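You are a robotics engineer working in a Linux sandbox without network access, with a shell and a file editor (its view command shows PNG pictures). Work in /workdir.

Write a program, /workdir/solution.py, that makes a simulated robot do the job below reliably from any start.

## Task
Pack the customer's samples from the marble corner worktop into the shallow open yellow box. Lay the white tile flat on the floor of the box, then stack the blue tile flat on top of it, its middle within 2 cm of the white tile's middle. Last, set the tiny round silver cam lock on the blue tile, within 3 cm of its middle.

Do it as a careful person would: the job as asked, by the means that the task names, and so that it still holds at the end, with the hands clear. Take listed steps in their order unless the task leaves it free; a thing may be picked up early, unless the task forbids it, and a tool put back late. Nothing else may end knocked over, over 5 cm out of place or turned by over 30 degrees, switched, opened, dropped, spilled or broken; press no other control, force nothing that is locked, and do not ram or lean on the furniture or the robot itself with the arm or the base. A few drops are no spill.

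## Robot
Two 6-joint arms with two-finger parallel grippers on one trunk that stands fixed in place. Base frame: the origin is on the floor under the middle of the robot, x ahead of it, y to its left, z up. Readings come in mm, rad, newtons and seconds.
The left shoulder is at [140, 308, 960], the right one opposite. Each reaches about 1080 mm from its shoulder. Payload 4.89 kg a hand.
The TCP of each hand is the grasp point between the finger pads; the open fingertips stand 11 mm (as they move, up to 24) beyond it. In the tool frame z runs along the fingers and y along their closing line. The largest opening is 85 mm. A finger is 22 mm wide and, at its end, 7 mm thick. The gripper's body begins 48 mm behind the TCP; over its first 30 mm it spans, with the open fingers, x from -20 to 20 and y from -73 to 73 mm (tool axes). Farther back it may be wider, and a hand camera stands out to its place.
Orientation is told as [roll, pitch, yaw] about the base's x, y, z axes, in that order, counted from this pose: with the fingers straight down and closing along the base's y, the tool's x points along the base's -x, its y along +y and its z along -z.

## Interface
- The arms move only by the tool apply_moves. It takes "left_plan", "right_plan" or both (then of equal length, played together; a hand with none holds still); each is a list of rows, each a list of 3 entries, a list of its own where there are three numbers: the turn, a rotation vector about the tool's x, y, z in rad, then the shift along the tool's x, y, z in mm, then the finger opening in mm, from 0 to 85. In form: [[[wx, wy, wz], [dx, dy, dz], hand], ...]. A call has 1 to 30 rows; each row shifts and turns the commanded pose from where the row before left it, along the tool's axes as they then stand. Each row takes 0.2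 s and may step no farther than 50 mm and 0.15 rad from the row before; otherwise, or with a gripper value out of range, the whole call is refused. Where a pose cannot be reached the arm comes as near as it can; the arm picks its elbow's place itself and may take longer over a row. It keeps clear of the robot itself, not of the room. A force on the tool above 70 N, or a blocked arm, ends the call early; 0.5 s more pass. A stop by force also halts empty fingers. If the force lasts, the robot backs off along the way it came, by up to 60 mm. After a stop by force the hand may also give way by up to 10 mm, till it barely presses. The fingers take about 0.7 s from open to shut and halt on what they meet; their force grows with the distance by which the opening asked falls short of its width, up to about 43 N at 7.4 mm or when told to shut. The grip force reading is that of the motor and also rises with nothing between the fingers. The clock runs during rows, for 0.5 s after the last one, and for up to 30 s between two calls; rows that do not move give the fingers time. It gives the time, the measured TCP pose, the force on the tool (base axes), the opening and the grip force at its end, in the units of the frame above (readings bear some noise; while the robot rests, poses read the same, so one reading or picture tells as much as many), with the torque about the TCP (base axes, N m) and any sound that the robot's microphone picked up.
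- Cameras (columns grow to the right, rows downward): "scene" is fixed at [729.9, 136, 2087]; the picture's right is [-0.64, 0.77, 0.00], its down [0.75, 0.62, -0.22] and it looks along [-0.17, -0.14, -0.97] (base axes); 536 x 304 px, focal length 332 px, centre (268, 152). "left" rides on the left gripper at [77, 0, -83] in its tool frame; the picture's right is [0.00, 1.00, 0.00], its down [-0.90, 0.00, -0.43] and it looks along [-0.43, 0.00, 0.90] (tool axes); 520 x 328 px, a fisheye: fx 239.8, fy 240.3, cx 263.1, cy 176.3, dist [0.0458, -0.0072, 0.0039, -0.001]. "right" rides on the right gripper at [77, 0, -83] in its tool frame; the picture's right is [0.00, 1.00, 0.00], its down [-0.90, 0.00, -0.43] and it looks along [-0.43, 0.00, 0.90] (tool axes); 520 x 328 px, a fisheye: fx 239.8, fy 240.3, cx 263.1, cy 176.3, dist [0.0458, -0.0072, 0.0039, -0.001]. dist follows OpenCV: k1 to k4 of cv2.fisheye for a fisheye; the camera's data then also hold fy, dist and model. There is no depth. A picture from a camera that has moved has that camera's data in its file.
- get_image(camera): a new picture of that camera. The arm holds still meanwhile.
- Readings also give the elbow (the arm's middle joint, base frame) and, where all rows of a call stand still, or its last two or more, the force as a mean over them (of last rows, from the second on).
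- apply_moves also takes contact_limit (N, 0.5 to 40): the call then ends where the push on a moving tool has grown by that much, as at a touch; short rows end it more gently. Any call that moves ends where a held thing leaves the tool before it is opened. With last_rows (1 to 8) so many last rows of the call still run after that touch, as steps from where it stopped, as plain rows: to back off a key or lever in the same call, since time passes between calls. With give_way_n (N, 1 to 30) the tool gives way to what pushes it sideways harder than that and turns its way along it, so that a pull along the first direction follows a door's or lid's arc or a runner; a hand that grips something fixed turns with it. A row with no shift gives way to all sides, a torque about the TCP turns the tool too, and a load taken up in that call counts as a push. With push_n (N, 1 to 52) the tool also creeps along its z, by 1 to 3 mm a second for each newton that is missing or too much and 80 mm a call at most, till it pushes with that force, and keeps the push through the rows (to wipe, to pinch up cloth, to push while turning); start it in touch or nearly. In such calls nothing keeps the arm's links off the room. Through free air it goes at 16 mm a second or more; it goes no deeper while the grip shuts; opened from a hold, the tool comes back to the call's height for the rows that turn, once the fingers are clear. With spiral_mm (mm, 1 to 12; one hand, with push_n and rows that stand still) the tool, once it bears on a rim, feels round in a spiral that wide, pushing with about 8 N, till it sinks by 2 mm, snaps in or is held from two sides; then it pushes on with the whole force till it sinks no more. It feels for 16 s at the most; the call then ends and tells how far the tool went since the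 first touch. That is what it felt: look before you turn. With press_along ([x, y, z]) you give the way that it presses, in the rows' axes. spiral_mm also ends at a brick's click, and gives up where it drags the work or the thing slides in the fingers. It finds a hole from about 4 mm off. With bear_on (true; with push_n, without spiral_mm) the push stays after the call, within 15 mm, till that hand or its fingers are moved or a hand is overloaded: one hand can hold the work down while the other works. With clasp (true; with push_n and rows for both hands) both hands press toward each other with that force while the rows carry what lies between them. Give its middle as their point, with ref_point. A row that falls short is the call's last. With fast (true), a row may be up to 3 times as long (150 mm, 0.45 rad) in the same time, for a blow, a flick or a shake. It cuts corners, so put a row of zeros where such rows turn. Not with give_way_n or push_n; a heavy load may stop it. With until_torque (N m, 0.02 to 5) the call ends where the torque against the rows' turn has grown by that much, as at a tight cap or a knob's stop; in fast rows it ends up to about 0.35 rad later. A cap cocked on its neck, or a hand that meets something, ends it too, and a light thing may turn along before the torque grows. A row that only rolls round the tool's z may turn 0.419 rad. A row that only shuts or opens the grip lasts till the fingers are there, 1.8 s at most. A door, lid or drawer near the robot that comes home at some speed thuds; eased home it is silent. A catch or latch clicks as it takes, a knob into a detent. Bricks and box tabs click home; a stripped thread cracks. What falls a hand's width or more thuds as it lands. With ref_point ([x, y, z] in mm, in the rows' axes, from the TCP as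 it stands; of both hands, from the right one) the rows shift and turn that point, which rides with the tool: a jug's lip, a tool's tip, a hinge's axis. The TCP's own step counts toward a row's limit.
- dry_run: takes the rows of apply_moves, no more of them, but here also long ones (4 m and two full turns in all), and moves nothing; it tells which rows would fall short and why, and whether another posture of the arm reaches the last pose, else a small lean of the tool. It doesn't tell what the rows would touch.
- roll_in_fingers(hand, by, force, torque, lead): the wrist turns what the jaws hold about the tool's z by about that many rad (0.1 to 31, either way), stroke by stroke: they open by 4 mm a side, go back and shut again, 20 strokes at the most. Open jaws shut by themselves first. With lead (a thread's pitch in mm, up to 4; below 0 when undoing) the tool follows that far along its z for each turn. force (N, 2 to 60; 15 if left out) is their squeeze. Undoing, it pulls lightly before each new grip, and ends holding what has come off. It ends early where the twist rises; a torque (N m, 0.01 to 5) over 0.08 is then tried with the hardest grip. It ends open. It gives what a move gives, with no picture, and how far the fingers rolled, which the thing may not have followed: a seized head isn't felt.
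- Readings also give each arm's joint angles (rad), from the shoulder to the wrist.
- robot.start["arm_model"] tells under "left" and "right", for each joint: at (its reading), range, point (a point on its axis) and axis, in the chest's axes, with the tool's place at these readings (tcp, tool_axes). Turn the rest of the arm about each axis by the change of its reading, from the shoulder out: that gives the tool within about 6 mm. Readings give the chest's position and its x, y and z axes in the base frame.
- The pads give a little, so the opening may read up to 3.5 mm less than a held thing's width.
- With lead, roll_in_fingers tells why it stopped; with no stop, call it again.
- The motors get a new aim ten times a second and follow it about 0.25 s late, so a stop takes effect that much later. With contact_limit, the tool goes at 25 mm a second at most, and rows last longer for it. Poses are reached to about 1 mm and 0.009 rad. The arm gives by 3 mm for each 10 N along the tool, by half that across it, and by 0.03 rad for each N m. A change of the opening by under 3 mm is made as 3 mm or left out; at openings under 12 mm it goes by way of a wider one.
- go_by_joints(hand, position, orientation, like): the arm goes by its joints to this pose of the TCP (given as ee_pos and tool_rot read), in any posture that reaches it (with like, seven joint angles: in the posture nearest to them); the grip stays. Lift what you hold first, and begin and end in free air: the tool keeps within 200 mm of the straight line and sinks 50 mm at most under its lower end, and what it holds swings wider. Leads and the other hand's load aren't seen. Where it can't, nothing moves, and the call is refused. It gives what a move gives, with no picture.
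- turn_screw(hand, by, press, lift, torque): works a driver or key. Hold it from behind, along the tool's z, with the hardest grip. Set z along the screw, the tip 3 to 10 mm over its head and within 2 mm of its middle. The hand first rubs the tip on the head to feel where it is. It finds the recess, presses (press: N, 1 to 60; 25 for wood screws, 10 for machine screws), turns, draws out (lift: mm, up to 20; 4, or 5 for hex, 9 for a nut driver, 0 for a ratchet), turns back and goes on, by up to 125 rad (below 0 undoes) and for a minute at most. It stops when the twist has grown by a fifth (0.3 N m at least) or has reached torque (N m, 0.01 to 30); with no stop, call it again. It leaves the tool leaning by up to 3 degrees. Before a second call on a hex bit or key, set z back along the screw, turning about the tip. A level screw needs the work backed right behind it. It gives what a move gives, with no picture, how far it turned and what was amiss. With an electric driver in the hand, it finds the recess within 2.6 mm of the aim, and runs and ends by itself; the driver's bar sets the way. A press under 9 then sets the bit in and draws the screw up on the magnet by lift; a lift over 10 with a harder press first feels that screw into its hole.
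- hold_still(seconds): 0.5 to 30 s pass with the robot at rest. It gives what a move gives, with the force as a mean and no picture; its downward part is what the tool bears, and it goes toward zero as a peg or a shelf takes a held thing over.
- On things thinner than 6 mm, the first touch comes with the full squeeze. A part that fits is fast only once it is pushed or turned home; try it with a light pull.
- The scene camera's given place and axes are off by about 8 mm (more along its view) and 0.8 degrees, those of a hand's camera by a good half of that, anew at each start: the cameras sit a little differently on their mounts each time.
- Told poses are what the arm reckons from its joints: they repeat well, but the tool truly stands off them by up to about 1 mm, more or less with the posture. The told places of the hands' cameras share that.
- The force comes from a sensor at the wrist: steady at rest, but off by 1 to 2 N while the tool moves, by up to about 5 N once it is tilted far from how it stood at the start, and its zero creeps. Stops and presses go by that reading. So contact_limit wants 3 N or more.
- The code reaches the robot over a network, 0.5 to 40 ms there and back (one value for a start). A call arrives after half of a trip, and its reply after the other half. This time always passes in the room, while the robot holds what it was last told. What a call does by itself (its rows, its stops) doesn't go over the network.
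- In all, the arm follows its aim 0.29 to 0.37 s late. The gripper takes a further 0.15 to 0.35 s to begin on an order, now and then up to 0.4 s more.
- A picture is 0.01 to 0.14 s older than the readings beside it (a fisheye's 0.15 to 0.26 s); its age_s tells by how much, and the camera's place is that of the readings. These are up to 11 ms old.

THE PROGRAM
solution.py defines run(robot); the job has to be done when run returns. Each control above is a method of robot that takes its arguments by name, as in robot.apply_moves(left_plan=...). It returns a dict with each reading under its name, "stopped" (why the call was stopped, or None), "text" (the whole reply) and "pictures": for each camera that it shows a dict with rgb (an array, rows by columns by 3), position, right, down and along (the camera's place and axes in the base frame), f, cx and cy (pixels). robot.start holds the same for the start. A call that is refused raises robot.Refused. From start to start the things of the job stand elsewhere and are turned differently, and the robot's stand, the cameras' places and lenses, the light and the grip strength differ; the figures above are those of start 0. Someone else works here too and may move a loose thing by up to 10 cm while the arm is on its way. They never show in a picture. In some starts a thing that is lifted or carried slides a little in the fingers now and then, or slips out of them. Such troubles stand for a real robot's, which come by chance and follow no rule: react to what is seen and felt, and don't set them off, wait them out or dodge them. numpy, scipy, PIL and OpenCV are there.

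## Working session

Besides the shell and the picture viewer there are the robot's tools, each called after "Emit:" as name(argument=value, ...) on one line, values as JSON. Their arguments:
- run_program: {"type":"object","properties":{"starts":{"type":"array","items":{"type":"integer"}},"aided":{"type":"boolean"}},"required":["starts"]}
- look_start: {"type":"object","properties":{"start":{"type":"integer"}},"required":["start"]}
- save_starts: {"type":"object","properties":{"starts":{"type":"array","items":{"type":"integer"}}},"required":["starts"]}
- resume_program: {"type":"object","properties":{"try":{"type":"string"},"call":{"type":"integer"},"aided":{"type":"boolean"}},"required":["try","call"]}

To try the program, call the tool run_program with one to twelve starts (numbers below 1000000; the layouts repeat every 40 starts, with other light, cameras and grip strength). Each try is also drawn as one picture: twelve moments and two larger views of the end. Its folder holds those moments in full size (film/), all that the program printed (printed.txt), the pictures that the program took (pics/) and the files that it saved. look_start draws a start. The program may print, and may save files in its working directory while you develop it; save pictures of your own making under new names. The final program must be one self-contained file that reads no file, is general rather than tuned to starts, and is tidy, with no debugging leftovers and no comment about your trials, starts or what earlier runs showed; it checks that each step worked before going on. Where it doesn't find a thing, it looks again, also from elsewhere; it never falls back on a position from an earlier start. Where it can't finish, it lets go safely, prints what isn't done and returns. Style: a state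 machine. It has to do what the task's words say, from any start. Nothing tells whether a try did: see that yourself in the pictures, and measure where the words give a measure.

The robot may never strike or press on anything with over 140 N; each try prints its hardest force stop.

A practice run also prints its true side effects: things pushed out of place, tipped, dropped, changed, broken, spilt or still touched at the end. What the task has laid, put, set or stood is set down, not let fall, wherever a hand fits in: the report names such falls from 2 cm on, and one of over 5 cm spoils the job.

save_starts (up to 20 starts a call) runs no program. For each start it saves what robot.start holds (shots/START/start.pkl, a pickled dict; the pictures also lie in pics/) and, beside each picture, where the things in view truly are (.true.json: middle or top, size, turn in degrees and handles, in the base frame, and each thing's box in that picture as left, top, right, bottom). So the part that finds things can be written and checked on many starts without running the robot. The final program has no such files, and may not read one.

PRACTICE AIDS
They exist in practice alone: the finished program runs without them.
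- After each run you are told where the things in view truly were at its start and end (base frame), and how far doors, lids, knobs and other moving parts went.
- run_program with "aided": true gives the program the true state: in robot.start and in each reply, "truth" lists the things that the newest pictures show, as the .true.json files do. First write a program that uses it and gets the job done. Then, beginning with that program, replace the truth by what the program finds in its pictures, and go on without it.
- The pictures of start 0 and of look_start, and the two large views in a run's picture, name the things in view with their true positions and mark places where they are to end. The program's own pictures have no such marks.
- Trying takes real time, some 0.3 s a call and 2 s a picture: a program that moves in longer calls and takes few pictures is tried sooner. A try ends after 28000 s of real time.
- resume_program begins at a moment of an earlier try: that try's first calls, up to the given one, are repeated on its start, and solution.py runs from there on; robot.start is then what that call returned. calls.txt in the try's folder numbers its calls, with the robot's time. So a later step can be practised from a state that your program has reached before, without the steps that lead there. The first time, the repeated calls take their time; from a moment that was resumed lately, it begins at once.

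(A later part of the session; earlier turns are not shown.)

```bash
cd /workdir && head -c 29000 src/4_job.py
```

```text
# ---------------------------------------------------------------- the job

class Hold(namedtuple("Hold", "x z tilt")):
    """How a thing sits in the fingers: its underside's middle in the tool frame, and the tool's
    tilt at which it is level."""

    @classmethod
    def between(cls, tool, thing):
        x, _, z = (thing[:3] - tool[:3]) @ tool_axes(tool)
        return cls(x, z, tool[4] - thing[4] * np.cos(tool[3] - thing[3]))

    def thing_pose(self, tool):
        return np.r_[tool[:3] + tool_axes(tool) @ [self.x, 0, self.z], tool[3], tool[4] - self.tilt, 0]

    def tool_poses(self, things):
        tools = np.concatenate([things[..., :4], np.full_like(things[..., :1], self.tilt)], axis=-1)
        tools[..., :3] -= tool_axes(tools) @ [self.x, 0, self.z]
        return tools

    def in_tool_frame(self, points):
        return [self.x, 0, self.z] + points @ tool_axes(np.array([0, 0, 0, 0, self.tilt]))

    def turned(self, tilt, radius):
        """The same hold on a round thing that is to be set down with the tool at another tilt."""
        up = radius * UP[:3]
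        x, _, z = self.in_tool_frame(up) - up @ tool_axes(np.array([0, 0, 0, 0, tilt]))
        return Hold(x, z, tilt)


class Stroke(namedtuple("Stroke", "spot angle distance on_top")):
    """A way to slide a tile with shut fingertips: against a spot of its edge, or pressed on its top."""

    def result(self, pose):
        middle, yaw, steps = pose[:2].copy(), pose[3], 6
        step = heading(pose[3] + self.angle) * self.distance / steps
        for _ in range(steps):
            lever = self.spot[0] * heading(yaw + np.pi / 2) - self.spot[1] * heading(yaw)
            turn = lever @ step / ((115 if self.on_top else 75) ** 2 + lever @ lever)
            middle, yaw = middle + step - turn * lever, yaw + turn
        return np.r_[middle, pose[2], yaw, 0, 0]


class State(Enum):
    PREPARE = auto()
    SURVEY = auto()
    CHOOSE = auto()
    LOCATE = auto()
    PUSH = auto()
    GRASP = auto()
    CARRY = auto()
    AIM = auto()
    SET_DOWN = auto()
    CHECK = auto()
    RECOVER = auto()
    FINISH = auto()


class Job:
    # Places on the worktop that the survey looks at: x, y, and the tool's yaw and tilt in degrees.
    SURVEY = [(540, -300, -20, 10), (800, -170, -45, 0), (780, -10, 0, 0), (620, -380, 50, 10), (600, -320, 110, 15),
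              (560, -420, 155, 25), (760, -430, 155, 25), (820, -200, 165, 30), (850, 40, 170, 25), (1010, 10, 175, 40)]
    PARKED = {"left": (430, 510, 1035, 0, 0), "right": (410, -420, 1045, 0, 0)}
    # The tool's tilt, and its yaw counted from the arm's own direction, from upright to far reaching.
    PUSHING_POSTURES = rad([(0, 155), (20, 155), (35, 155), (47, 155), (47, 167), (52, 167), (55, 167)])
    POSSIBLE_GRASP = 12.0

    def __init__(self, robot):
        self.left, self.right = Arm(robot, "left"), Arm(robot, "right")
        self.box = Thing("box", (200, 140, 35), sure=0.4)
        self.white = Thing("white tile", (150, 75, 8), sure=0.27)
        self.blue = Thing("blue tile", (150, 75, 8), sure=0.4)
        self.lock = Lock("cam lock", (14, 14, 12), sure=0.4)
        self.items = [self.white, self.blue, self.lock]
        self.room, self.mount = Room(WORKTOP_Z), np.zeros(6)
        self.last_view = None
        self.surveys = self.pushes = self.picks = self.aims = 0
        self.item = self.hold = self.target = None
        self.into_box = True
        self.felt = None
        self.taken_from, self.missed_grasps = [], []
        self.failures = (Blocked, NoWay, robot.Refused)

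    def run(self):
        state, failed_moves = State.PREPARE, 0
        for _ in range(600):
            if state is State.FINISH or failed_moves > 10 or len(self.left.blocked_at + self.right.blocked_at) > 3:
                break
            try:
                state = getattr(self, state.name.lower())()
            except Slipped:
                print(f"The {self.item.name} slipped out of the fingers.")
                state = State.RECOVER
            except self.failures as reason:
                print(f"A move in {state.name} failed: {reason}")
                failed_moves += 1
                state = State.RECOVER
        self.finish()

    # ------------------------------------------------------------ what is where

    def ground(self, margin, without=None, **options):
        things = [thing for thing in (self.box, *self.items) if thing is not without and thing.pose is not None]
        return self.room.heights(things, margin, **options)

    def in_box(self, item):
        if item.pose is None or self.box.pose is None:
            return False
        return bool((np.abs(seen_from(self.box.pose, item.pose[:2])) < self.box.size[:2] / 2).all())

    def neighbours(self, item):
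        """The other items that lie loose on the worktop near this loose one."""
        loose = [other for other in self.items if other.pose is not None and not self.in_box(other)]
        if item not in loose:
            return []
        return [other for other in loose if other is not item
                and length(other.pose[:2] - item.pose[:2]) < (other.size[0] + item.size[0]) / 2 + 110]

    def support(self, item):
        return (self.box, *self.items)[self.items.index(item)]

    def level_in_box(self, item):
        return self.room.top + BOX_FLOOR + sum(below.size[2] for below in self.items[:self.items.index(item)])

    def in_place(self, item):
        if not (self.in_box(item) and item.flat and item.upright) or abs(item.pose[2] - self.level_in_box(item)) > 3:
            return False
        if item is self.white:
            corners = seen_from(self.box.pose, thing_points(item.pose, item.sole)[:, :2])
            return bool((np.abs(corners) < self.box.size[:2] / 2 + 2).all())
        support = self.support(item)
        return self.in_place(support) and length(item.pose[:2] - support.pose[:2]) < (24 if item.small else 15)

    def move_box(self, pose):
        """Takes a new pose for the box; what lies in it goes along."""
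        turn = 0 if self.box.pose is None else wrap(pose[3] - self.box.pose[3], np.pi)
        for item in filter(self.in_box, self.items):
            along, across = seen_from(self.box.pose, item.pose[:2])
            yaw = self.box.pose[3] + turn
            item.pose[:2] = pose[:2] + along * heading(yaw) + across * heading(yaw + np.pi / 2)
            item.pose[3] += turn
        self.box.pose = pose

    def find(self, thing, views, centre, reach):
        """The likeliest sighting of the thing near the centre, at rest on what lies under it."""
        top = self.room.top
        if thing is self.box:
            return next(iter(thing.search(views, centre, reach, top)), Sighting(None, -1))
        under = [other for other in self.items[:self.items.index(thing)] if other.pose is not None]
        beneath = self.room.heights(under + [self.box] * (self.box.pose is not None), 0, clutter=0)
        found = []
        for level in {top, top if thing.pose is None else float(beneath.under(thing.pose))}:
            for pose, score in thing.search(views, centre, reach, level):
                rest = float(np.sort(beneath.under(thing_points(pose, 0.6 * thing.sole)))[len(thing.sole) // 2])
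                if abs(rest - level) > 1:
                    pose[2] = rest
                    pose, score = thing.refine(pose, views, (5, 5, 0, 0.02 * (not thing.small), 0, 0))
                found.append(Sighting(pose, score))

        def merit(sighting):
            place = sighting.pose[:2]
            expected = thing.pose is not None and length(place - thing.pose[:2]) < 10
            tried = sum(length(place - empty) < 8 for empty in thing.not_at)
            return sighting.score + 0.06 * expected - 0.2 * tried - 0.3 * (self.room.at(self.room.inset, place) == 0)

        best = max(found, key=merit, default=Sighting(None, -1))
        return best if thing.small or best.pose is None else self.allow_lean(thing, views, best)

    def allow_lean(self, tile, views, flat):
        """Lets a tile's sighting lean or lie higher, if it overlaps something that could bear it."""
        riders = list(filter(self.in_place, self.items[self.items.index(tile):]))
        others = [thing for thing in (self.box, *self.items) if thing.pose is not None and thing not in (tile, *riders)]
        around, ground = (self.room.heights(others, margin, clutter=0) for margin in (10, -3))
        if flat.score > 0.65 or np.ptp(around.under(thing_points(flat.pose, tile.sole))) < 3:
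            return flat
        seeds = [(6, 0, 0), (18, 0.3, 0), (18, -0.3, 0), (20, 0, 0.6), (20, 0, -0.6)]
        leaning = [tile.refine(np.r_[flat.pose[:2], self.room.top + lift, flat.pose[3], pitch, roll], views,
                               (10, 10, 8, 0.08, 0.1, 0.18), ground=ground, rounds=10, size=200)
                   for lift, pitch, roll in seeds]
        best = max(leaning, key=lambda sighting: sighting.score)
        apart = length(best.pose[4:]) > rad(3) or best.pose[2] > flat.pose[2] + 5
        return best if apart and best.score > flat.score + 0.08 else flat

    # ------------------------------------------------------------ looking

    def travel(self, arm, goal):
        """Takes the empty hand to a pose, round whatever is in the way."""
        ground = self.ground(10, open_box=False)
        headroom = 45 if any(thing.pose is None for thing in (self.box, *self.items)) else 8

        def price(poses):
            faults = arm.trouble(poses, ground, arm.opening, headroom)
            return faults, 0 * faults

        start, goal = arm.pose, arm.unwound(goal)
        drawn_in = np.r_[self.PARKED[arm.side][:3], (start[3] + goal[3]) / 2, 0]
        for stops in ((start, goal), (start, drawn_in, goal)):
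            path = np.vstack([find_way(*leg, price, (70, 70, 20, 0.4, 0.2)) for leg in zip(stops, stops[1:])])
            faults, _ = price(path)
            if faults.max() < max(faults[0], faults[-1]) + 3:
                return arm.follow(path)
        raise NoWay("there is no clear way")

    def get_clear(self, arm):
        """Moves the hand straight up or down to the nearest height at which the arm is clear of everything."""
        shifts = np.arange(-20.0, 62, 2)
        poses = arm.pose + shifts[:, None] * UP
        trouble = arm.trouble(poses, self.ground(10, open_box=False), arm.opening, 12)
        arm.follow([poses[(trouble + 0.1 * np.abs(shifts)).argmin()]], step=15)

    def move_to_best(self, poses, costs):
        """Takes the open right hand to the cheapest of these poses that is clear of everything."""
        arm = self.right
        poses = arm.unwound(poses)
        costs = costs + 60 * arm.trouble(poses, self.ground(10, open_box=False), WIDE_OPEN, 10)
        arm.opening = WIDE_OPEN
        self.travel(arm, poses[costs.argmin()])

    def point_at(self, spot, distance, yaw, tilt):
        """Points the hand at the spot, as nearly in the asked way as it can."""
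        turns, tilts = rad([0, 25, -25, 50, -50, 90, -90, 135, -135, 180]), np.r_[tilt, rad([0, 15, 25, 35, 45])]
        scale, turn, tilts, short = combinations((1, 0.85, 0.7), turns, tilts, (0, 40, 80, 140))
        toward_base = self.right.base[:2] - spot[:2]
        places = spot[:2] + short[:, None] * toward_base / length(toward_base)
        poses = np.column_stack([places, spot[2] + 0 * short, yaw + turn, tilts])
        poses[:, :3] -= (distance * scale)[:, None] * tool_axes(poses)[..., 2]
        self.move_to_best(poses, 30 * np.abs(turn) + 60 * np.abs(tilts - tilt) + 80 * (1 - scale) + 0.7 * short)

    def look(self):
        self.last_view = View(self.right.shoot(), self.mount)
        self.room.chart(self.last_view)
        return self.last_view

    def look_at(self, spot, distance, yaw, tilt):
        self.point_at(spot, distance, yaw, tilt)
        return self.look()

    def look_along(self, spot, *directions):
        """Takes a picture with the camera close to the spot, in one of these directions from it."""
        which, yaw, tilt, distance = combinations(range(len(directions)), rad(np.arange(0, 360, 15)),
                                                  rad([0, 15, 30, 45]), (105, 115, 130, 150, 180))
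        outward = np.array(directions)[which.astype(int)]
        poses = self.right.unwound(np.column_stack([spot + distance[:, None] * outward, yaw, tilt]))
        axes = tool_axes(poses)
        poses[:, :3] -= axes @ CAMERA
        down, aside, _ = np.einsum("ni,nij->jn", outward, axes)
        out_of_sight = (np.abs(aside) > 0.35) | (np.abs(down - 0.35) > 0.4)
        self.move_to_best(poses, distance + 0.05 * effort(poses - self.right.pose) + 200 * out_of_sight)
        return self.look()

    def look_closely(self, thing, aside):
        """Looks at a loose item the way it is to be grasped, and at the box and its load from above."""
        if thing is self.box or self.in_place(thing):
            yaw = self.right.pose[3]
            yaw += wrap(self.box.pose[3] + np.pi / 2 - yaw, np.pi)
            return self.look_at(thing.pose[:3], 125, yaw + aside, rad(20))
        pose, _ = self.best_grasp(thing)
        return self.look_at(thing.pose[:3], 95, pose[3] + aside, 0 if thing.small else rad(20) if aside else pose[4])

    def pin_down(self, thing, views=()):
        """Looks at the thing, from more than one side if need be, until it shows where it was thought to be."""
        views, aside = list(views), 0
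        for attempt in range(5):
            if attempt or not views:
                views = views[-1:] + [self.look_closely(thing, aside)]
            expected = thing.pose
            pose, score = self.find(thing, views, expected, 130)
            aside = rad(70) * (-1) ** attempt
            if score < 0.5 * thing.sure:
                continue
            if thing is self.box:
                self.move_box(pose)
            thing.pose = pose
            if thing is self.lock:
                if self.inspect_lock():
                    return True
                thing.pose, views = expected, []
            elif length(pose[:2] - expected[:2]) > 15:
                aside = 0
            elif score > thing.sure and (len(views) > 1 or thing.flat):
                return True
        return False

    def inspect_lock(self):
        """Looks from close by where exactly the lock is and where its head points; tells whether it showed."""
        lock, (x, y, z) = self.lock, np.eye(3)
        view = self.look_along(lock.middle, z)
        standing = lock.trace(view, lock.STANDING, [np.pi])
        lying = lock.trace(view, lock.LYING, rad(np.arange(0, 180, 10)))
        if standing.score + lying.score < 0.95:
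            lock.not_at.append(lock.pose[:2].copy())
            return False
        on_side = lying.score > standing.score - 0.24
        lock.pose = lying.pose if on_side else standing.pose
        lock.upright = not on_side and lock.shows_cross(view, lock.middle + 6 * z, x, y)
        if on_side:
            end = np.r_[heading(lock.pose[3]), 0]
            view = self.look_along(lock.middle, (z + end) / np.sqrt(2), (z - end) / np.sqrt(2))
            end *= np.sign((view.eye - lock.middle) @ end)
            head = end if lock.shows_cross(view, lock.middle + z + 5.5 * end, z, np.cross(z, end)) else -end
            lock.pose[3] = np.arctan2(head[1], head[0])
        return True

    # ------------------------------------------------------------ planning

    def grasps(self, item, poses):
        """The ways to grasp the item at each of these poses: the tool's poses, and what each costs."""
        flips = rad(np.arange(0, 360, 30 if item.small else 180))
        offsets = (0, 3, -3, 6, -6) if item.small else (0, 15, -15, 30, -30, 45, -45)
        options = combinations(flips, rad([0, 10, -10, 20, -20, -25, 25, 30, 35]), offsets)
        if not item.upright:
            # From these two grasps, going to the other turning tilt brings the head up.
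            options = np.c_[options, [(np.pi, 0), TURNING_TILTS, (-2, -4)]]
        flip, tilt, offset = options
        width = item.size[1]
        x, y, z, yaw, pitch, roll = poses.T[..., None]
        yaw, pitch = yaw + flip, pitch * np.cos(flip)
        along = offset * np.cos(pitch) + finger_tip(width) * np.sin(tilt)
        z = z - offset * np.sin(pitch) - np.abs(roll) * width / 2 + 0.7 + tip_depth(width, tilt)
        tools = np.stack([x + along * np.cos(yaw), y + along * np.sin(yaw), z, yaw, tilt + 0 * z], axis=-1)
        tools = self.right.unwound(tools)
        points = tool_points(tools, np.vstack([*hand_parts(width)[:2], hand_points(self.opening_for(item))]))
        tight, roomy = self.ground(1.5, without=item), self.ground(8, without=item)
        shallow = np.maximum(0.5 - tight.gap(points), 0)
        tools[..., 2] += np.minimum(shallow, 3)
        cost = np.abs(tilt - pitch) / rad(10) + np.abs(offset) / offsets[1] + 0.2 * np.abs(self.right.links(tools).roll)
        if not item.upright:
            cost = np.where(np.isin(tilt, TURNING_TILTS), tilt - 8, cost + 4 * np.abs(np.sin(2 * flip)))
        cost += 1.5 * (roomy.gap(points) < -1) + 0.5 * np.minimum(shallow, 3)
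        cost += 15 * (shallow > 3) + 15 * (np.abs(roll) > 0.25)
        for missed in self.missed_grasps:
            cost += 3 * (np.hypot(length(tools[..., :2] - missed[:2]), 45 * np.sin(tools[..., 3] - missed[3])) < 20)
        strain = self.right.strain_over(tools, tight, 18)
        cost += 15 * (strain > 0) + 0.1 * strain
        # A good grasp also leaves the arm room to lift the item, and to hold it over the box.
        x, y, z, yaw = self.box.pose[:4]
        yaw, along = yaw + flips[:, None], offset + finger_tip(width) * np.sin(tilt)
        over_box = np.stack(np.broadcast_arrays(x + along * np.cos(yaw), y + along * np.sin(yaw),
                                                z + CARRY_HEIGHT + tip_depth(width, tilt), yaw, tilt), axis=-1)
        cost += np.minimum(2 * self.right.strain(self.right.unwound(over_box), tight).min(0), 5)
        return tools, cost + np.clip(-self.right.clearance(tools + CARRY_HEIGHT * UP, tight), 0, 3)

    def best_grasp(self, item):
        tools, costs = self.grasps(item, item.pose[None])
        return tools[0, costs.argmin()], costs.min()

    @staticmethod
    def opening_for(item):
        return min(item.size[1] + 22, WIDE_OPEN)

    def load_points(self):
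        return np.vstack([self.hold.in_tool_frame(self.item.sole), hand_points(self.item.size[1])])

    def places_in_box(self):
        """Poses for the held item on its support, and what each costs."""
        item, box, support = self.item, self.box, self.support(self.item)
        to_middle = box.pose[:2] - support.pose[:2]
        shares = np.array([0, 4, 8]) / max(length(to_middle), 8)
        turns = np.arange(12) * np.pi / 6 if item.small else (0, np.pi)
        yaws = [yaw + turn for yaw in {box.pose[3], support.pose[3]} for turn in turns]
        places = np.array([(*support.pose[:2] + share * to_middle, self.level_in_box(item), yaw, 0, 0)
                           for share in shares for yaw in yaws])
        return places, 3 * length(places[:, :2] - support.pose[:2])

    def free_places(self):
        """Poses for the held item on the bare worktop, and what each costs. The best are roomy, where the
        arm can grasp from all sides, and not where an item had to be taken from before."""
        spots = plane_grid((400, -520), (900, 100), 20, self.room.top).reshape(-1, 3)
        spots = spots[self.room.at(self.room.inset, spots) > 70]
        places = np.array([(*spot, yaw, 0, 0) for spot in spots for yaw in np.arange(12) * np.pi / 6])
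        soles = thing_points(places, self.item.sole)
        crowded = sum(weight * (self.ground(margin, without=self.item).gap(soles) < -1)
                      for margin, weight in ((10, 2000), (30, 300), (60, 150), (100, 100)))
        awkward = 2 * np.maximum(length(places[:, :2] - self.right.base[:2] - (540, 120)) - 120, 0)
        tried = sum(length(places[:, :2] - spot) < 50 for spot in self.taken_from)
        return places, crowded + awkward + 400 * tried

    def choose_target(self):
        """Picks where the held item goes; returns how much would be in the way there."""
        arm = self.right
        places, costs = self.places_in_box() if self.into_box else self.free_places()
        tools = arm.unwound(self.hold.tool_poses(places))
        ground = self.ground(1, without=self.item)
        sunk = np.maximum(-ground.gap(tool_points(tools, hand_points(self.opening_for(self.item)))) - 8, 0)
        lift = self.room.top + CARRY_HEIGHT - places[0, 2] if self.into_box else 18
        faults = sunk + arm.strain_over(tools, ground, lift)
        best = (costs + 100 * faults + 0.5 * effort(tools - arm.pose)).argmin()
        self.target = places[best]
        return faults[best]

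    def carry_path(self):
        """A way for the held item to above its target. It keeps low and over the worktop, so that a
        slip does no harm, and enters the box over a wall that leaves room to take the item up again."""
        arm, room, points = self.right, self.room, self.load_points()
        ground = self.ground(15, without=self.item, open_box=False)
        low_things = self.ground(15, without=self.item, open_box=False, clutter=0)
        # A tile needs more room than the lock, since it may sag in the fingers.
        clearance = 8 if self.item.small else 13
        lowest = Ground(room, np.maximum(low_things.layer + clearance, room.top + 14))

        def lifted(paths):
            """The paths as low as they can go, with ramps where they climb or sink."""
            level = paths * (1 - UP)
            z = -lowest.gap(tool_points(level, points))
            fall = 0.7 * np.cumsum(effort(np.diff(level, axis=-2, prepend=level[..., :1, :])), axis=-1)
            sinking = np.maximum.accumulate(z + fall, axis=-1) - fall
            climbing = np.maximum.accumulate((z - fall)[..., ::-1], axis=-1)[..., ::-1] + fall
            return level + UP * np.maximum(sinking, climbing)[..., None]

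        def price(paths):
            poses = lifted(paths)
            middles = tool_points(poses, np.array([[self.hold.x, 0, self.hold.z]]))[..., 0, :]
            height = middles[..., 2] - room.top
            leeway = room.at(room.leeway, tool_points(poses, points)).min(-1)
            faults = 8 * arm.strain(poses, ground) + 2 * np.maximum(22 - leeway, 0)
            faults += np.maximum(height - CARRY_HEIGHT, 0)
            near_edge = 1 - ramp(room.at(room.inset, middles), 10, 60)
            return faults, ramp(height, 14.5, 16) + 2 * ramp(height, 25, 43) + 25 * near_edge

        start, goal = arm.pose, arm.unwound(self.hold.tool_poses(self.target))
        entries = [(goal, 0)]
        if self.into_box and not self.in_box(self.item):
            axis = int(self.item.small)
            shift = heading(self.box.pose[3] + axis * np.pi / 2) * ((self.box.size[axis] + self.item.size[0]) / 2 + 20)
            entries = [(goal, 700)] + [(goal + np.r_[side * shift, 0, 0, 0], 0) for side in (1, -1)]
        ways = [(np.vstack([find_way(start, entry, price, (70, 70, 0, 0.4, 0)), np.linspace(entry, goal, 20)]), extra)
                for entry, extra in entries]
        path = resample(min(ways, key=lambda way: way_cost(way[0], price) + way[1])[0], 5, 0.05)
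        faults, _ = price(path)
        if faults.max() > max(faults[0], faults[-1]) + 30:
            raise NoWay("there is no clear way for the load")
        return lifted(path)

    def helpful_strokes(self, tile):
        """Strokes after which the tile is easier to grasp, the best first."""
        distances = (15, 30, 55, 85)
        strokes = [Stroke(spot, np.arctan2(-normal[1], -normal[0]) + slant, distance, False)
                   for spot, normal in zip(tile.outline[::2], tile.normals[::2])
                   for slant in (0, 0.35, -0.35) for distance in distances]
        if tile.flat:
            corners = combinations((1, -1), (1, -1)).T
            spots = [(0, 0), *corners * (45, 15), *corners * (65, 27)]
            strokes += [Stroke(np.r_[spot, tile.size[2]], angle, distance, True)
                        for spot in spots for angle in np.arange(16) * np.pi / 8 for distance in distances]
        results = np.array([stroke.result(tile.pose) for stroke in strokes])
        ground = self.ground(4, without=tile)
        results[:, 2] = ground.under(thing_points(results, tile.sole)).min(1)

        def overlap(poses):
            heights = ground.under(thing_points(poses, tile.sole))
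            rises = np.minimum(heights - heights.min(-1, keepdims=True), 40)
            return 30 * (rises.max(-1) > 3) + 2 * rises.mean(-1)

        now = overlap(tile.pose)
        costs = np.concatenate([self.grasps(tile, batch)[1].min(1) for batch in np.array_split(results, 20)])
        costs += overlap(results) + np.maximum(overlap((results + tile.pose) / 2) - now, 0)
        costs += 30 * (1 - ramp(self.room.at(self.room.inset, results), 25, 50))
        costs += [0.01 * stroke.distance + stroke.on_top for stroke in strokes]
        helpful = costs < self.best_grasp(tile)[1] + now
        return [strokes[index] for index in np.argsort(costs) if helpful[index]]

    def plan_stroke(self, tile):
        """The best stroke that an arm can make: the stroke, the arm, and its first and last pose."""
        others, all_things = self.ground(3, without=tile), self.ground(3)
        hand = hand_points(0)
        for stroke in self.helpful_strokes(tile)[:200]:
            spot = thing_points(tile.pose, stroke.spot[None])[0]
            way = np.linspace(*((0, stroke.distance) if stroke.on_top else (-22, stroke.distance - 9)), 12)
            tips = spot[:2] + way[:, None] * heading(tile.pose[3] + stroke.angle)
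            for (tilt, turn), arm, side in itertools.product(self.PUSHING_POSTURES, (self.right, self.left), (1, -1)):
                yaw = np.arctan2(*(spot[:2] - arm.base[:2])[::-1]) + side * turn
                places = tips + heading(yaw) * (finger_tip(0) * np.sin(tilt) - 11 * np.cos(tilt) * (tilt > 0))
                poses = arm.unwound([(*place, spot[2] + 2 + tip_depth(0, tilt), yaw, tilt) for place in places])
                if arm.strain_over(poses, others, 15).any():
                    continue
                lack = max(1.5 - others.gap(tool_points(poses, hand)).min(), 0)
                poses[:, 2] += lack
                if lack < 3 and all_things.gap(tool_points(poses[0], hand)) > 1:
                    return stroke, arm, poses[0], poses[-1]
        return None

    # ------------------------------------------------------------ the states

    def prepare(self):
        """Brings both hands down below the wall cabinets, and the left one out of the way."""
        for arm in (self.left, self.right):
            arm.follow([np.r_[arm.pose[:2], self.PARKED[arm.side][2], 0, 0]])
        self.travel(self.left, self.PARKED["left"])
        return State.SURVEY

    def survey(self):
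        """Looks over the whole worktop, each time from other places, and finds what isn't packed yet."""
        if self.surveys == 4:
            return State.FINISH
        shift = 45 * heading(2.1 * self.surveys) * (self.surveys > 0)
        self.surveys += 1
        wanted = [self.box] + [item for item in self.items if not self.in_place(item)]
        for thing in wanted[1:]:
            thing.pose = None
        shots = [self.look_at(np.r_[(x, y) + shift, self.room.top], 125, rad(yaw), rad(tilt)).shot
                 for x, y, yaw, tilt in self.SURVEY]
        self.mount, top = calibrate(shots, self.mount, self.room.top)
        views = [View(shot, self.mount) for shot in shots]
        self.room = Room(top)
        self.room.chart(*views)
        self.room.measure_end()
        for thing in wanted:
            pose, score = self.find(thing, views, (740, -220), 440)
            if score < 0.3 * thing.sure:
                print(f"The {thing.name} wasn't found.")
                return State.SURVEY
            if thing is self.box:
                self.move_box(pose)
            thing.pose = pose
        return State.CHECK if any(map(self.in_box, self.items)) else State.CHOOSE

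    def choose(self):
        """Picks the next item in order; a later one that lies in the box too early comes out first."""
        pending = [item for item in self.items if not self.in_place(item)]
        if not pending:
            return State.FINISH
        early = [item for item in pending[1:] if self.in_box(item)]
        self.item, self.into_box = (early[-1], False) if early else (pending[0], True)
        packed = [item for item in self.items if item not in pending]
        if self.item.small and self.in_box(self.item) and self.best_grasp(self.item)[1] > self.POSSIBLE_GRASP:
            self.item, self.into_box = (early[:-1] or packed or [self.item])[-1], False
        return State.LOCATE

    def locate(self):
        item = self.item
        was_in_box 
```

```bash
cd /workdir && tail -c +29001 src/4_job.py
```

```text
= self.in_box(item)
        if not self.pin_down(item):
            item.not_at.append(item.pose[:2])
            item.pose = None
            return State.SURVEY
        if self.in_box(item) != was_in_box:
            return State.CHOOSE
        may_push = not item.small and self.pushes < 15
        return State.PUSH if may_push and self.best_grasp(item)[1] > self.POSSIBLE_GRASP else State.GRASP

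    def push(self):
        """Slides a tile that is out of reach, hemmed in or propped up to where it can be grasped.
        If no stroke helps, a loose item next to it is put aside first."""
        self.pushes += 1
        plan = self.plan_stroke(self.item)
        if plan is None:
            neighbours = self.neighbours(self.item)
            if not (neighbours and self.into_box):
                return State.GRASP
            self.item, self.into_box = neighbours[0], False
            return State.LOCATE
        stroke, arm, first, last = plan
        if arm is self.left:
            self.travel(self.right, self.PARKED["right"])
        arm.grip(0)
        self.travel(arm, self.above(first, 0))
        touched = arm.feel_down(first - 9 * UP)
        floor = arm.pose[2] - first[2] + 2 if touched else -2
        ready = touched and floor < 5 if stroke.on_top else floor < 3.5
        if ready and stroke.on_top:
            arm.follow([last + (floor - 2) * UP], step=8, push_n=10, press_along=(-arm.axes[2]).tolist())
        elif ready:
            arm.follow([first + floor * UP])
            arm.follow([last + floor * UP], step=5, contact_limit=15)
        self.get_clear(arm)
        if ready and self.item.flat:
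            self.item.pose = stroke.result(self.item.pose)
        if arm is self.left:
            self.travel(arm, self.PARKED["left"])
        return State.CHECK

    def above(self, pose, opening):
        gap = self.ground(10, open_box=False).gap(tool_points(pose, hand_points(opening)))
        return pose + UP * np.clip(9 - gap, 17, 60)

    def grasp(self):
        """Feels down beside the item, shuts the fingers and checks by their width that they hold it."""
        arm, item = self.right, self.item
        width, opening = item.size[1], self.opening_for(item)
        if self.felt is not None and length(item.pose[:2] - self.felt[0]) < 5:
            item.pose[:2] += self.felt[1]
        pose, cost = self.best_grasp(item)
        self.picks += 1
        if cost > self.POSSIBLE_GRASP + 15 or self.picks > 60:
            return State.FINISH
        arm.opening = opening
        self.travel(arm, self.above(pose, opening))
        arm.grip(opening)
        torque = arm.read("ft_torque")
        lengthen = tip_depth(width, pose[4]) - tip_depth(opening, pose[4])
        touched = arm.feel_down(pose - (lengthen + 4) * UP)
        floor = arm.pose[2] - pose[2] + lengthen + 0.7 if touched else 0
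        if floor > 4.5:
            across = heading(pose[3] + np.pi / 2)
            side = np.sign((arm.read("ft_torque") - torque)[:2] @ [across[1], -across[0]])
            self.felt = (item.pose[:2].copy(), 4 * side * across)
            print(f"A finger came down on the {item.name} or on something beside it.")
            self.missed_grasps.append(pose)
            self.get_clear(arm)
            return State.CHECK
        self.felt = None
        arm.follow([pose + floor * UP])
        held = arm.grip(max(width - 15, 0))
        if not width - 4 < held < width + 3:
            print(f"The fingers didn't get hold of the {item.name}.")
            item.not_at += [item.pose[:2].copy()] * item.small
            self.missed_grasps.append(pose)
            arm.grip(opening)
            self.get_clear(arm)
            return State.CHECK
        arm.load_width, self.aims, self.missed_grasps = held, 0, []
        self.taken_from.append(item.pose[:2].copy())
        self.hold = Hold.between(arm.pose, item.pose + [0, 0, floor, 0, 0, 0])
        self.into_box &= item.upright
        if pose[4] in TURNING_TILTS:
            self.hold = self.hold.turned(TURNING_TILTS.sum() - pose[4], width / 2)
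        return State.CARRY

    def carry(self):
        if self.choose_target() > 3 and self.into_box and not self.in_box(self.item):
            self.into_box = False
            self.choose_target()
        path = self.carry_path()
        self.right.follow(path[:1], step=12)
        self.right.follow(path, step=20, turn=0.1)
        self.item.pose = self.hold.thing_pose(self.right.pose)
        return State.AIM if self.into_box else State.SET_DOWN

    def aim(self):
        """Looks whether the box still stands under the held item."""
        arm, item, box = self.right, self.item, self.box
        body = np.vstack([item.sole, item.sole + [0, 0, item.size[2]]])
        views = [View(arm.shoot(), self.mount, hidden=[self.hold.in_tool_frame(body[::3])])]
        in_place = box.score(box.pose[None], views, gap=3, unseen=0.5)[0]
        sightings = box.search(views, box.pose, 130, self.room.top, unseen=0.5)
        self.aims += 1
        if sightings and sightings[0].score > max(in_place + 0.12, 0.55) and self.aims < 4:
            self.move_box(sightings[0].pose)
            return State.CARRY
        self.into_box = in_place > 0.35
        return State.SET_DOWN if self.into_box else State.CARRY

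    def set_down(self):
        """Lowers the item until it bears, and lets go if that is at the height it should be."""
        arm, item = self.right, self.item
        above, pose = arm.pose, arm.unwound(self.hold.tool_poses(self.target))
        touched = arm.feel_down(pose - 7 * UP)
        if not (touched and -5 < arm.pose[2] - pose[2] < 12):
            print(f"The {item.name} didn't come to rest where it should.")
            arm.follow([above], step=15)
            self.taken_from.append(self.target[:2])
            self.into_box = False
            return State.CARRY
        self.let_go()
        self.get_clear(arm)
        return State.CHECK

    def check(self):
        """Looks at the box and all that shows in it, and at the last handled item and what lies near it."""
        if not self.pin_down(self.box):
            return State.SURVEY
        touched = [self.item, *self.neighbours(self.item)]
        for item in self.items:
            inside = self.in_box(item)
            covered = item is self.white and inside and self.in_box(self.blue)
            if covered or not (inside or item in touched):
                continue
            if not self.pin_down(item, [self.last_view] if inside else []):
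                item.pose = None
                return State.SURVEY
        return State.CHOOSE

    def recover(self):
        """After a slip or a failed move: puts aside what is still held and looks how things stand."""
        if self.right.load_width and self.into_box:
            self.into_box = False
            return State.CARRY
        self.stand_back()
        return State.SURVEY if any(thing.pose is None for thing in (self.box, *self.items)) else State.CHECK

    def stand_back(self):
        """Empties the right hand where it is, without letting anything fall, and frees both hands."""
        arm = self.right
        if arm.load_width:
            arm.feel_down(arm.pose - UP * (self.hold.thing_pose(arm.pose)[2] - self.room.top + 5))
        if self.hold is not None:
            self.let_go()
        self.get_clear(arm)
        if effort(self.left.pose - self.PARKED["left"]) > 30:
            self.get_clear(self.left)
            self.travel(self.left, self.PARKED["left"])

    def let_go(self):
        """Opens the fingers if they still hold the item, and notes where it should lie now."""
        arm, item = self.right, self.item
        item.pose = self.hold.thing_pose(arm.pose) * [1, 1, 1, 1, 0, 0]
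        item.pose[2] = self.ground(0, without=item, clutter=0).under(item.pose)
        holding, arm.load_width, self.hold = arm.load_width, None, None
        if holding:
            arm.grip(self.opening_for(item))

    def finish(self):
        """Leaves with empty hands, clear of the work, and says what is undone."""
        try:
            self.stand_back()
            if self.box.pose is None:
                self.travel(self.right, self.PARKED["right"])
            else:
                self.point_at(self.box.pose[:3], 150, self.right.pose[3], rad(20))
        except (Slipped, *self.failures) as reason:
            print(f"The hand couldn't draw back all the way: {reason}")
        undone = [item.name for item in self.items if not self.in_place(item)]
        print(f"Not packed as asked: {', '.join(undone)}." if undone else "Both tiles and the cam lock are packed.")


def run(robot):
    Job(robot).run()
```

View /workdir/runs/039_start25/film.png

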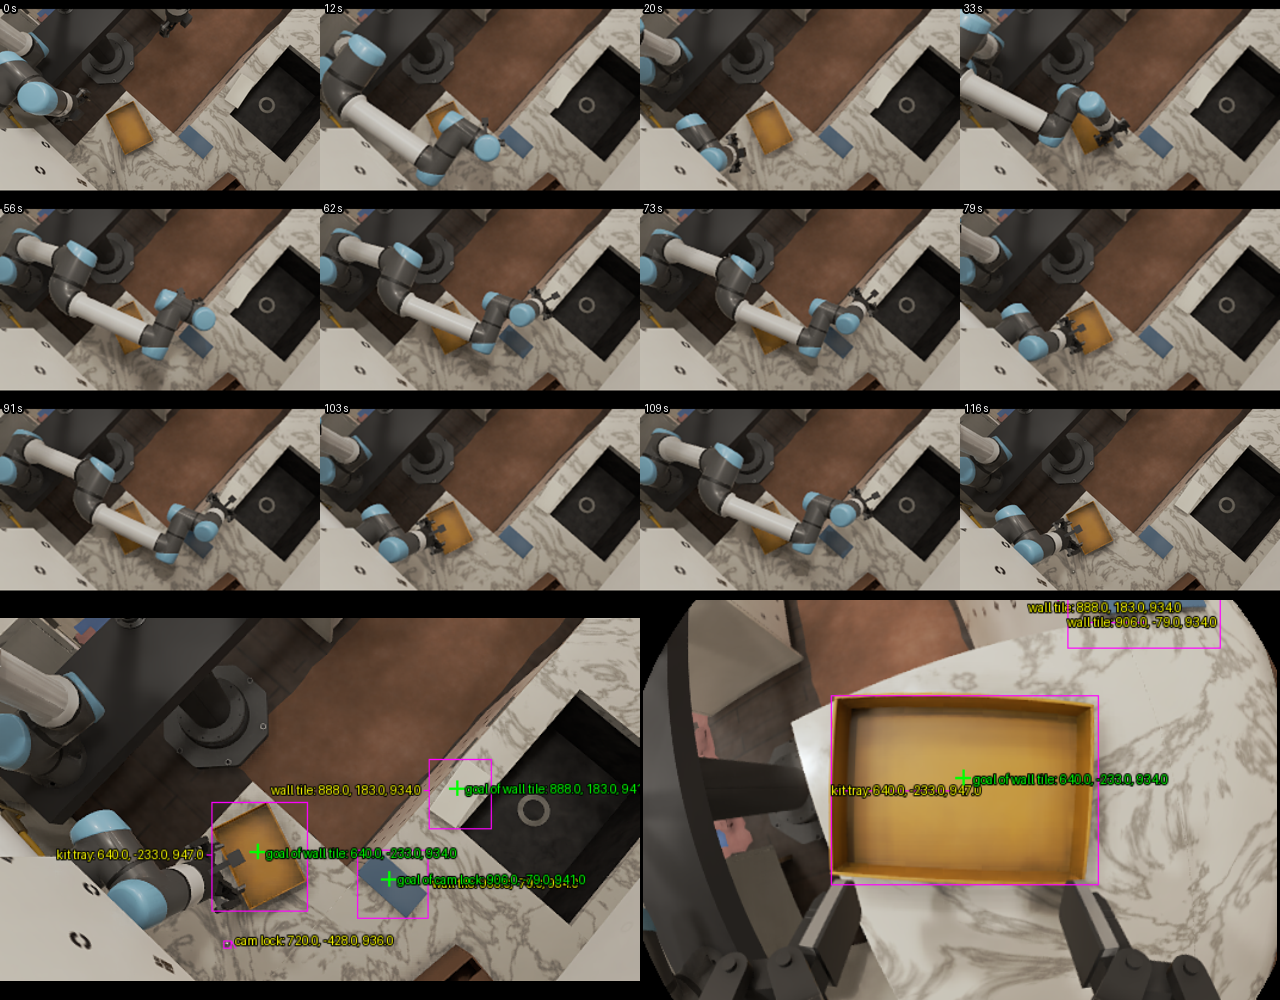

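View /workdir/runs/039_start29/film.png

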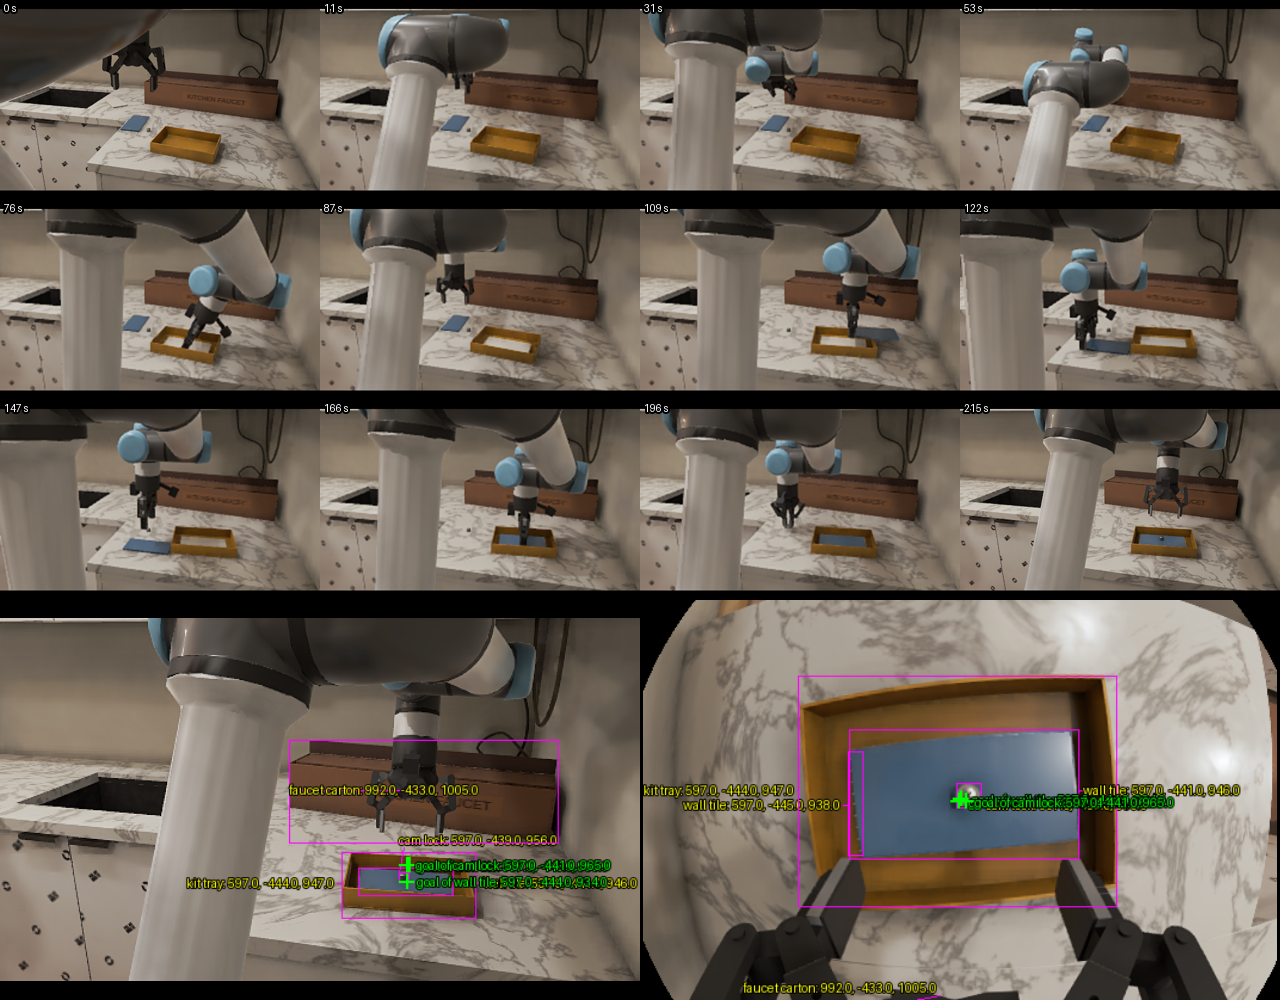

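```bash
cd /workdir && ls; ls shots | head -50 | tr '\n' ' '; cat dev/wrap.py; cat dev/h.py; cat dev/s.sh; sed -n 55,100p runs/039_start29/calls.txt | tr '\n' ';'; ls runs/039_start29/pics runs/039_start29/film | grep -v json | tr '\n' ' '
```

```text
dev
pics
runs
shots
solution.py
src
src_019
src_030
src_033
src_038
start0
0 1 10 11 12 13 14 15 16 17 18 19 2 3 4 5 6 7 8 9 

# ================= development wrapper =================
import pickle, time, builtins, traceback
np.set_printoptions(suppress=True, linewidth=200, precision=1)
_T={}; _LOG=[]; _OUT=open('dev.txt','w'); _NOW=[0.]; _MOVES=[]
def print(*a):
    _OUT.write(f'{_NOW[0]:6.1f} '+' '.join(str(x) for x in a)+'\n'); _OUT.flush()
def _upd(tr):
    tiles=[t for t in tr if t['name']=='wall tile']; new={}
    if len(tiles)==2: new['white'],new['blue']=tiles
    elif tiles:
        t=tiles[0]; c=[k for k in('white','blue') if k in _T]
        new[min(c,key=lambda k:length(np.subtract(_T[k]['centre'],t['centre']))) if len(c)==2 else 'white' if t['centre'][1]>-5 else 'blue']=t
        if len(c)==2 and _JOB[0].item is not None and _JOB[0].item.name[:4] in('whit','blue') and min(length(np.subtract(_T[k]['centre'],t['centre'])) for k in c)>3: new={_JOB[0].item.name.split()[0]:t}
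    for t in tr:
        if t['name']=='cam lock': new['lock']=t
        if t['name']=='kit tray' and 'centre' in t: new['box']=t
    for k,t in new.items():
        if k in _T and length(np.subtract(_T[k]['centre'],t['centre']))>4 and not _JOB[0].right.load_width: print('   truth',k,_T[k]['centre'],'->',t['centre'],t['yaw'],'tilt',t['tilt'])
    _T.update(new)
_JOB=[None]; _SC=[0]; _STATE=['']
class _Spy:
    def __init__(s,r): s.keys=set(); s.r=r; s.start=r.start; s.Refused=r.Refused
    def apply_moves(s,**k):
        o=s.r.apply_moves(**k); _NOW[0]=o['time_s']
        for key in o:
            if key not in s.start and key not in s.keys and not key.startswith(('stopped in','right joints','left joints')): s.keys.add(key); print('NOTE' if 'leant' in key or 'hardest' in key else '   key',key[:70],str(o[key])[:60],o['right_ee_pos'],np.degrees(o['right_tool_rot']))
        if o['stopped'] and 'as was asked' not in o['stopped']: print('   STOP',o['stopped'][11:62],o['right_ee_pos'],np.degrees(o['right_tool_rot']),'w',o['right_width'],'was',_JOB[0].right.load_width,'F',o['right_force'])
        return o
    def hold_still(s,**k):
        o=s.r.hold_still(**k); _NOW[0]=o['time_s']; s.last=o; return o
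    def get_image(s,**k):
        o=s.r.get_image(**k); _upd(o.get('truth',[])); a=_JOB[0].right
        _LOG.append(dict(tag=_STATE[0],frame=(a.read('ee_pos'),a.axes),width=float(a.read('width')),pic=o['pictures']['right'],truth=dict(_T),time=_NOW[0],hold=_JOB[0].hold and tuple(_JOB[0].hold)))
        return o
def _err(th,p):
    k=th.name.split()[0].replace('cam','lock')
    if p is None or k not in _T: return ''
    t=_T[k]; q=np.array([*t['centre'],rad(t['yaw']+(0 if k=='box' else 90))]); c=thing_points(p,np.array([[0,0,th.size[2]/2]]))[0]
    return f"err {np.r_[seen_from(q,c[:2]),c[2]-q[2]]} {0 if th.small else np.degrees(wrap(p[3]-q[3],np.pi)):.1f} tilt {np.degrees(p[4:])} true {t['tilt']}"
def _patch():
    for st in State:
        def mk(f,n):
            def g(self):
                _STATE[0]=n+' '+(self.item.name.split()[0] if self.item else ''); c=time.process_time(); print(_STATE[0].upper(),'' if self.into_box else 'aside')
                return f(self)
            return g
        setattr(Job,st.name.lower(),mk(getattr(Job,st.name.lower()),st.name.lower()))
    f0=Job.find
    def find(self,th,views,c,r):
        s=f0(self,th,views,c,r); print(f'   find {th.name} v{len(_LOG)-1} n{len(views)} {s.score:.2f}',None if s.pose is None else s.pose[:3],_err(th,s.pose)); return s
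    Job.find=find
    f1=Arm.feel_down
    def fd(self,p):
        t=f1(self,p); print('   feel',t,'F',self.read('force')[2],f'{self.pose[2]-p[2]:.1f} above end; pose',self.pose[:3],np.degrees(self.pose[3:])); return t
    Arm.feel_down=fd
    f2=Arm.follow
    def fo(self,path,**k):
        t=f2(self,path,**k); e=self.pose-self.unwound(path[-1])
        if not t and effort(e)>4: print('   SHORT',self.side,np.array(path[-1]),e)
        return t
    Arm.follow=fo
    f3=Job.plan_stroke
    def ps(self,tile):
        r=f3(self,tile)
        if r: print('   push',r[1].side,r[0].spot[:2],np.degrees(wrap(r[0].angle+tile.pose[3])).round(),r[0][2:],'tilt',np.degrees(r[2][4]).round(),'cost now',self.best_grasp(tile)[1].round(1),'expect',r[0].result(tile.pose)[[0,1,3]]*[1,1,57.3])
        return r
    Job.plan_stroke=ps
    f5=Thing.score
    def sc(self,poses,views,gap=2.0,unseen=0.0):
        r=f5(self,poses,views,gap,unseen)
        if gap==3 and unseen and len(poses)==1: _SC[0]=round(float(r[0]),2)
        return r
    Thing.score=sc
    f6=Job.inspect_lock; f7=Lock.trace; _TR=[]
    def trace(self,*a): r=f7(self,*a); _TR.append(r.score); return r
    Lock.trace=trace
    def il(self):
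        r=f6(self); print(f'   inspect v{len(_LOG)-1}',r,f'{_TR[-2]:.2f} {_TR[-1]:.2f} up',self.lock.upright,np.degrees(self.lock.pose[3]).round(),_err(self.lock,self.lock.pose)); return r
    Job.inspect_lock=il
    f4=Job.aim
    def aim(self):
        b=self.box.pose.copy(); r=f4(self); print('   held',np.array(self.hold)*[1,1,57.3],_err(self.item,self.hold.thing_pose(self.right.pose)),'| box','MOVED' if (b!=self.box.pose).any() else '',r.name,_SC[0]); return r
    Job.aim=aim
def run(robot):
    _patch(); spy=_Spy(robot); job=_JOB[0]=Job(spy); _upd(robot.start.get('truth',[]))
    try: job.run()
    except Exception: print(traceback.format_exc()); builtins.print('CRASH',traceback.format_exc()[-600:])
    finally:
        pickle.dump(_LOG,open('log.pkl','wb')); pickle.dump((job.mount,job.room.top),open('cal.pkl','wb'))
    L=open('dev.txt').read().splitlines()
    builtins.print(' / '.join(l[7:60] for l in L if l[7:11] in('The ','A mo','A fi','Not ','Both','NOTE') or 'SHORT' in l), '| cpu',round(time.process_time()),'MB',__import__('resource').getrusage(0).ru_maxrss>>10,'pushes',job.pushes,'surveys',job.surveys,'end',job.room.end_x)
import sys,glob,pickle,time
for f in sorted(glob.glob('/workdir/src/[0-9]*.py')): exec(compile(open(f).read(),f,'exec'))
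np.set_printoptions(suppress=True,linewidth=220,precision=2)
KEY={'white':'white tile','blue':'blue tile','lock':'cam lock','box':'box'}
TH={'white':Thing('white tile',(150,75,8),.3),'blue':Thing('blue tile',(150,75,8),.4),'box':Thing('box',(200,140,35),.4),'lock':Thing('cam lock',(14,14,12),.5)}
import os
def load(d,n=7):
    L=pickle.load(open(d+'/log.pkl','rb')); S=[Shot(l['pic'],*l['frame'],l['width']) for l in L]
    if os.path.exists(d+'/cal.pkl'): mount,top=pickle.load(open(d+'/cal.pkl','rb'))
    else: mount,top=calibrate(S[:n],np.zeros(6),930.); pickle.dump((mount,top),open(d+'/cal.pkl','wb'))
    V=[View(s,mount) for s in S]
    for v,l in zip(V,L): v.tag=l['tag']; v.truth=l['truth']
    return V,top
def tr(v,k):
    t=v.truth[k]; return np.array([*t['centre'][:2],t['centre'][2]-TH[k].size[2]/2,rad(t['yaw']+(0 if k=='box' else 90)),0,0])
def err(p,t): return np.round([*seen_from(t,p[:2]),np.degrees(wrap(p[3]-t[3],np.pi))],1)
def sheet(ims,n,path='dev/o.png'):
    ims=ims+[np.zeros_like(ims[0])]*(-len(ims)%n)
    cv2.imwrite(path,np.vstack([np.hstack(ims[i:i+n]) for i in range(0,len(ims),n)])[...,::-1])
def draw(v,th,p,im=None,col=(255,0,0)):
    im=v.shot.picture['rgb'].copy() if im is None else im
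    for u in v.project(thing_points(p,th.outline+[0,0,th.size[2]])): cv2.circle(im,tuple(np.round(u).astype(int).tolist()),1,col,-1)
    return im
def plan(room,V=(),size=(400,380)):
    im=np.zeros(room.grid.shape[:2]+(3,),np.uint8); seen,pale,brown,dark=np.moveaxis(room.seen,-1,0)
    im[pale]=(160,160,160); im[dark&~pale]=(50,50,80); im[brown&~room.bare]=(150,80,40); im[room.bare]=(220,220,220)
    im[room.leeway<10,0]=255; im[room.leeway<10,2]//=2; im[(room.inset>0)&(room.inset<5)]=(0,255,0)
    for v in V:
        p=((v.shot.tcp[:2]-room.LOW)/2).astype(int); q=((v.eye[:2]-room.LOW)/2).astype(int); cv2.line(im,p[::-1].tolist(),q[::-1].tolist(),(0,0,255),1); cv2.circle(im,p[::-1].tolist(),2,(0,0,255),-1)
    return cv2.resize(im[::-1,::-1],size,interpolation=cv2.INTER_AREA)
#!/bin/sh
# brief view of a run's log
for d in "$@"; do echo "== $d"; grep -v -E 'CHOOSE|CHECK|SET_DOWN|AIM ' $d/dev.txt | sed 's/tilt \[0. 0.\] true 0//; s/  */ /g'; done
55 87.2 s get_image;56 88.7 s apply_moves;57 89.5 s apply_moves;58 91.7 s apply_moves;59 92.5 s apply_moves;60 93.7 s apply_moves;61 96.9 s apply_moves;62 102.8 s apply_moves;63 103.8 s hold_still;64 103.8 s get_image;65 105.3 s apply_moves;66 106.7 s apply_moves;67 107.7 s hold_still;68 107.7 s get_image;69 109.2 s apply_moves;70 110.2 s apply_moves;71 111.2 s hold_still;72 111.2 s get_image;73 113.3 s apply_moves;74 114.3 s apply_moves;75 115.6 s apply_moves;76 119.0 s apply_moves;77 120.7 s apply_moves;78 121.9 s apply_moves;79 123.0 s apply_moves;80 126.4 s apply_moves;81 127.4 s hold_still;82 127.4 s get_image;83 131.4 s apply_moves;84 132.4 s hold_still;85 132.4 s get_image;86 134.0 s apply_moves;87 135.0 s hold_still;88 135.0 s get_image;89 139.4 s apply_moves;90 140.4 s hold_still;91 140.4 s get_image;92 141.7 s apply_moves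;93 142.7 s hold_still;94 142.7 s get_image;95 146.3 s apply_moves;96 147.3 s hold_still;97 147.3 s get_image;98 149.0 s apply_moves;99 149.8 s apply_moves;100 152.1 s apply_moves;runs/039_start29/film: 00_0s.png 01_11s.png 02_31s.png 03_53s.png 04_76s.png 05_87s.png 06_109s.png 07_122s.png 08_147s.png 09_166s.png 10_196s.png 11_215s.png  runs/039_start29/pics: 000_left.png 000_right.png 000_scene.png 007_right.png 011_right.png 014_right.png 018_right.png 021_right.png 025_right.png 028_right.png 032_right.png 035_right.png 039_right.png 043_right.png 055_right.png 063_right.png 067_right.png 078_right.png 082_right.png 087_right.png 099_right.png 103_right.png 106_right.png 110_right.png 113_right.png 117_right.png 127_right.png 136_right.png 139_right.png 143_right.png 153_right.png 160_right.png 163_right.png 
```

Emit:
save_starts(starts=[20,21,22,23,24,25,26,27,28,29])

```text
shots/20: start.pkl, pics/000_scene.true.json, pics/000_right.true.json, pics/000_left.true.json
shots/21: start.pkl, pics/000_scene.true.json, pics/000_right.true.json, pics/000_left.true.json
shots/22: start.pkl, pics/000_scene.true.json, pics/000_right.true.json, pics/000_left.true.json
shots/23: start.pkl, pics/000_scene.true.json, pics/000_right.true.json, pics/000_left.true.json
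shots/24: start.pkl, pics/000_scene.true.json, pics/000_right.true.json, pics/000_left.true.json
shots/25: start.pkl, pics/000_scene.true.json, pics/000_right.true.json, pics/000_left.true.json
shots/26: start.pkl, pics/000_scene.true.json, pics/000_right.true.json, pics/000_left.true.json
shots/27: start.pkl, pics/000_scene.true.json, pics/000_right.true.json, pics/000_left.true.json
shots/28: start.pkl, pics/000_scene.true.json, pics/000_right.true.json, pics/000_left.true.json
shots/29: start.pkl, pics/000_scene.true.json, pics/000_right.true.json, pics/000_left.true.json
```

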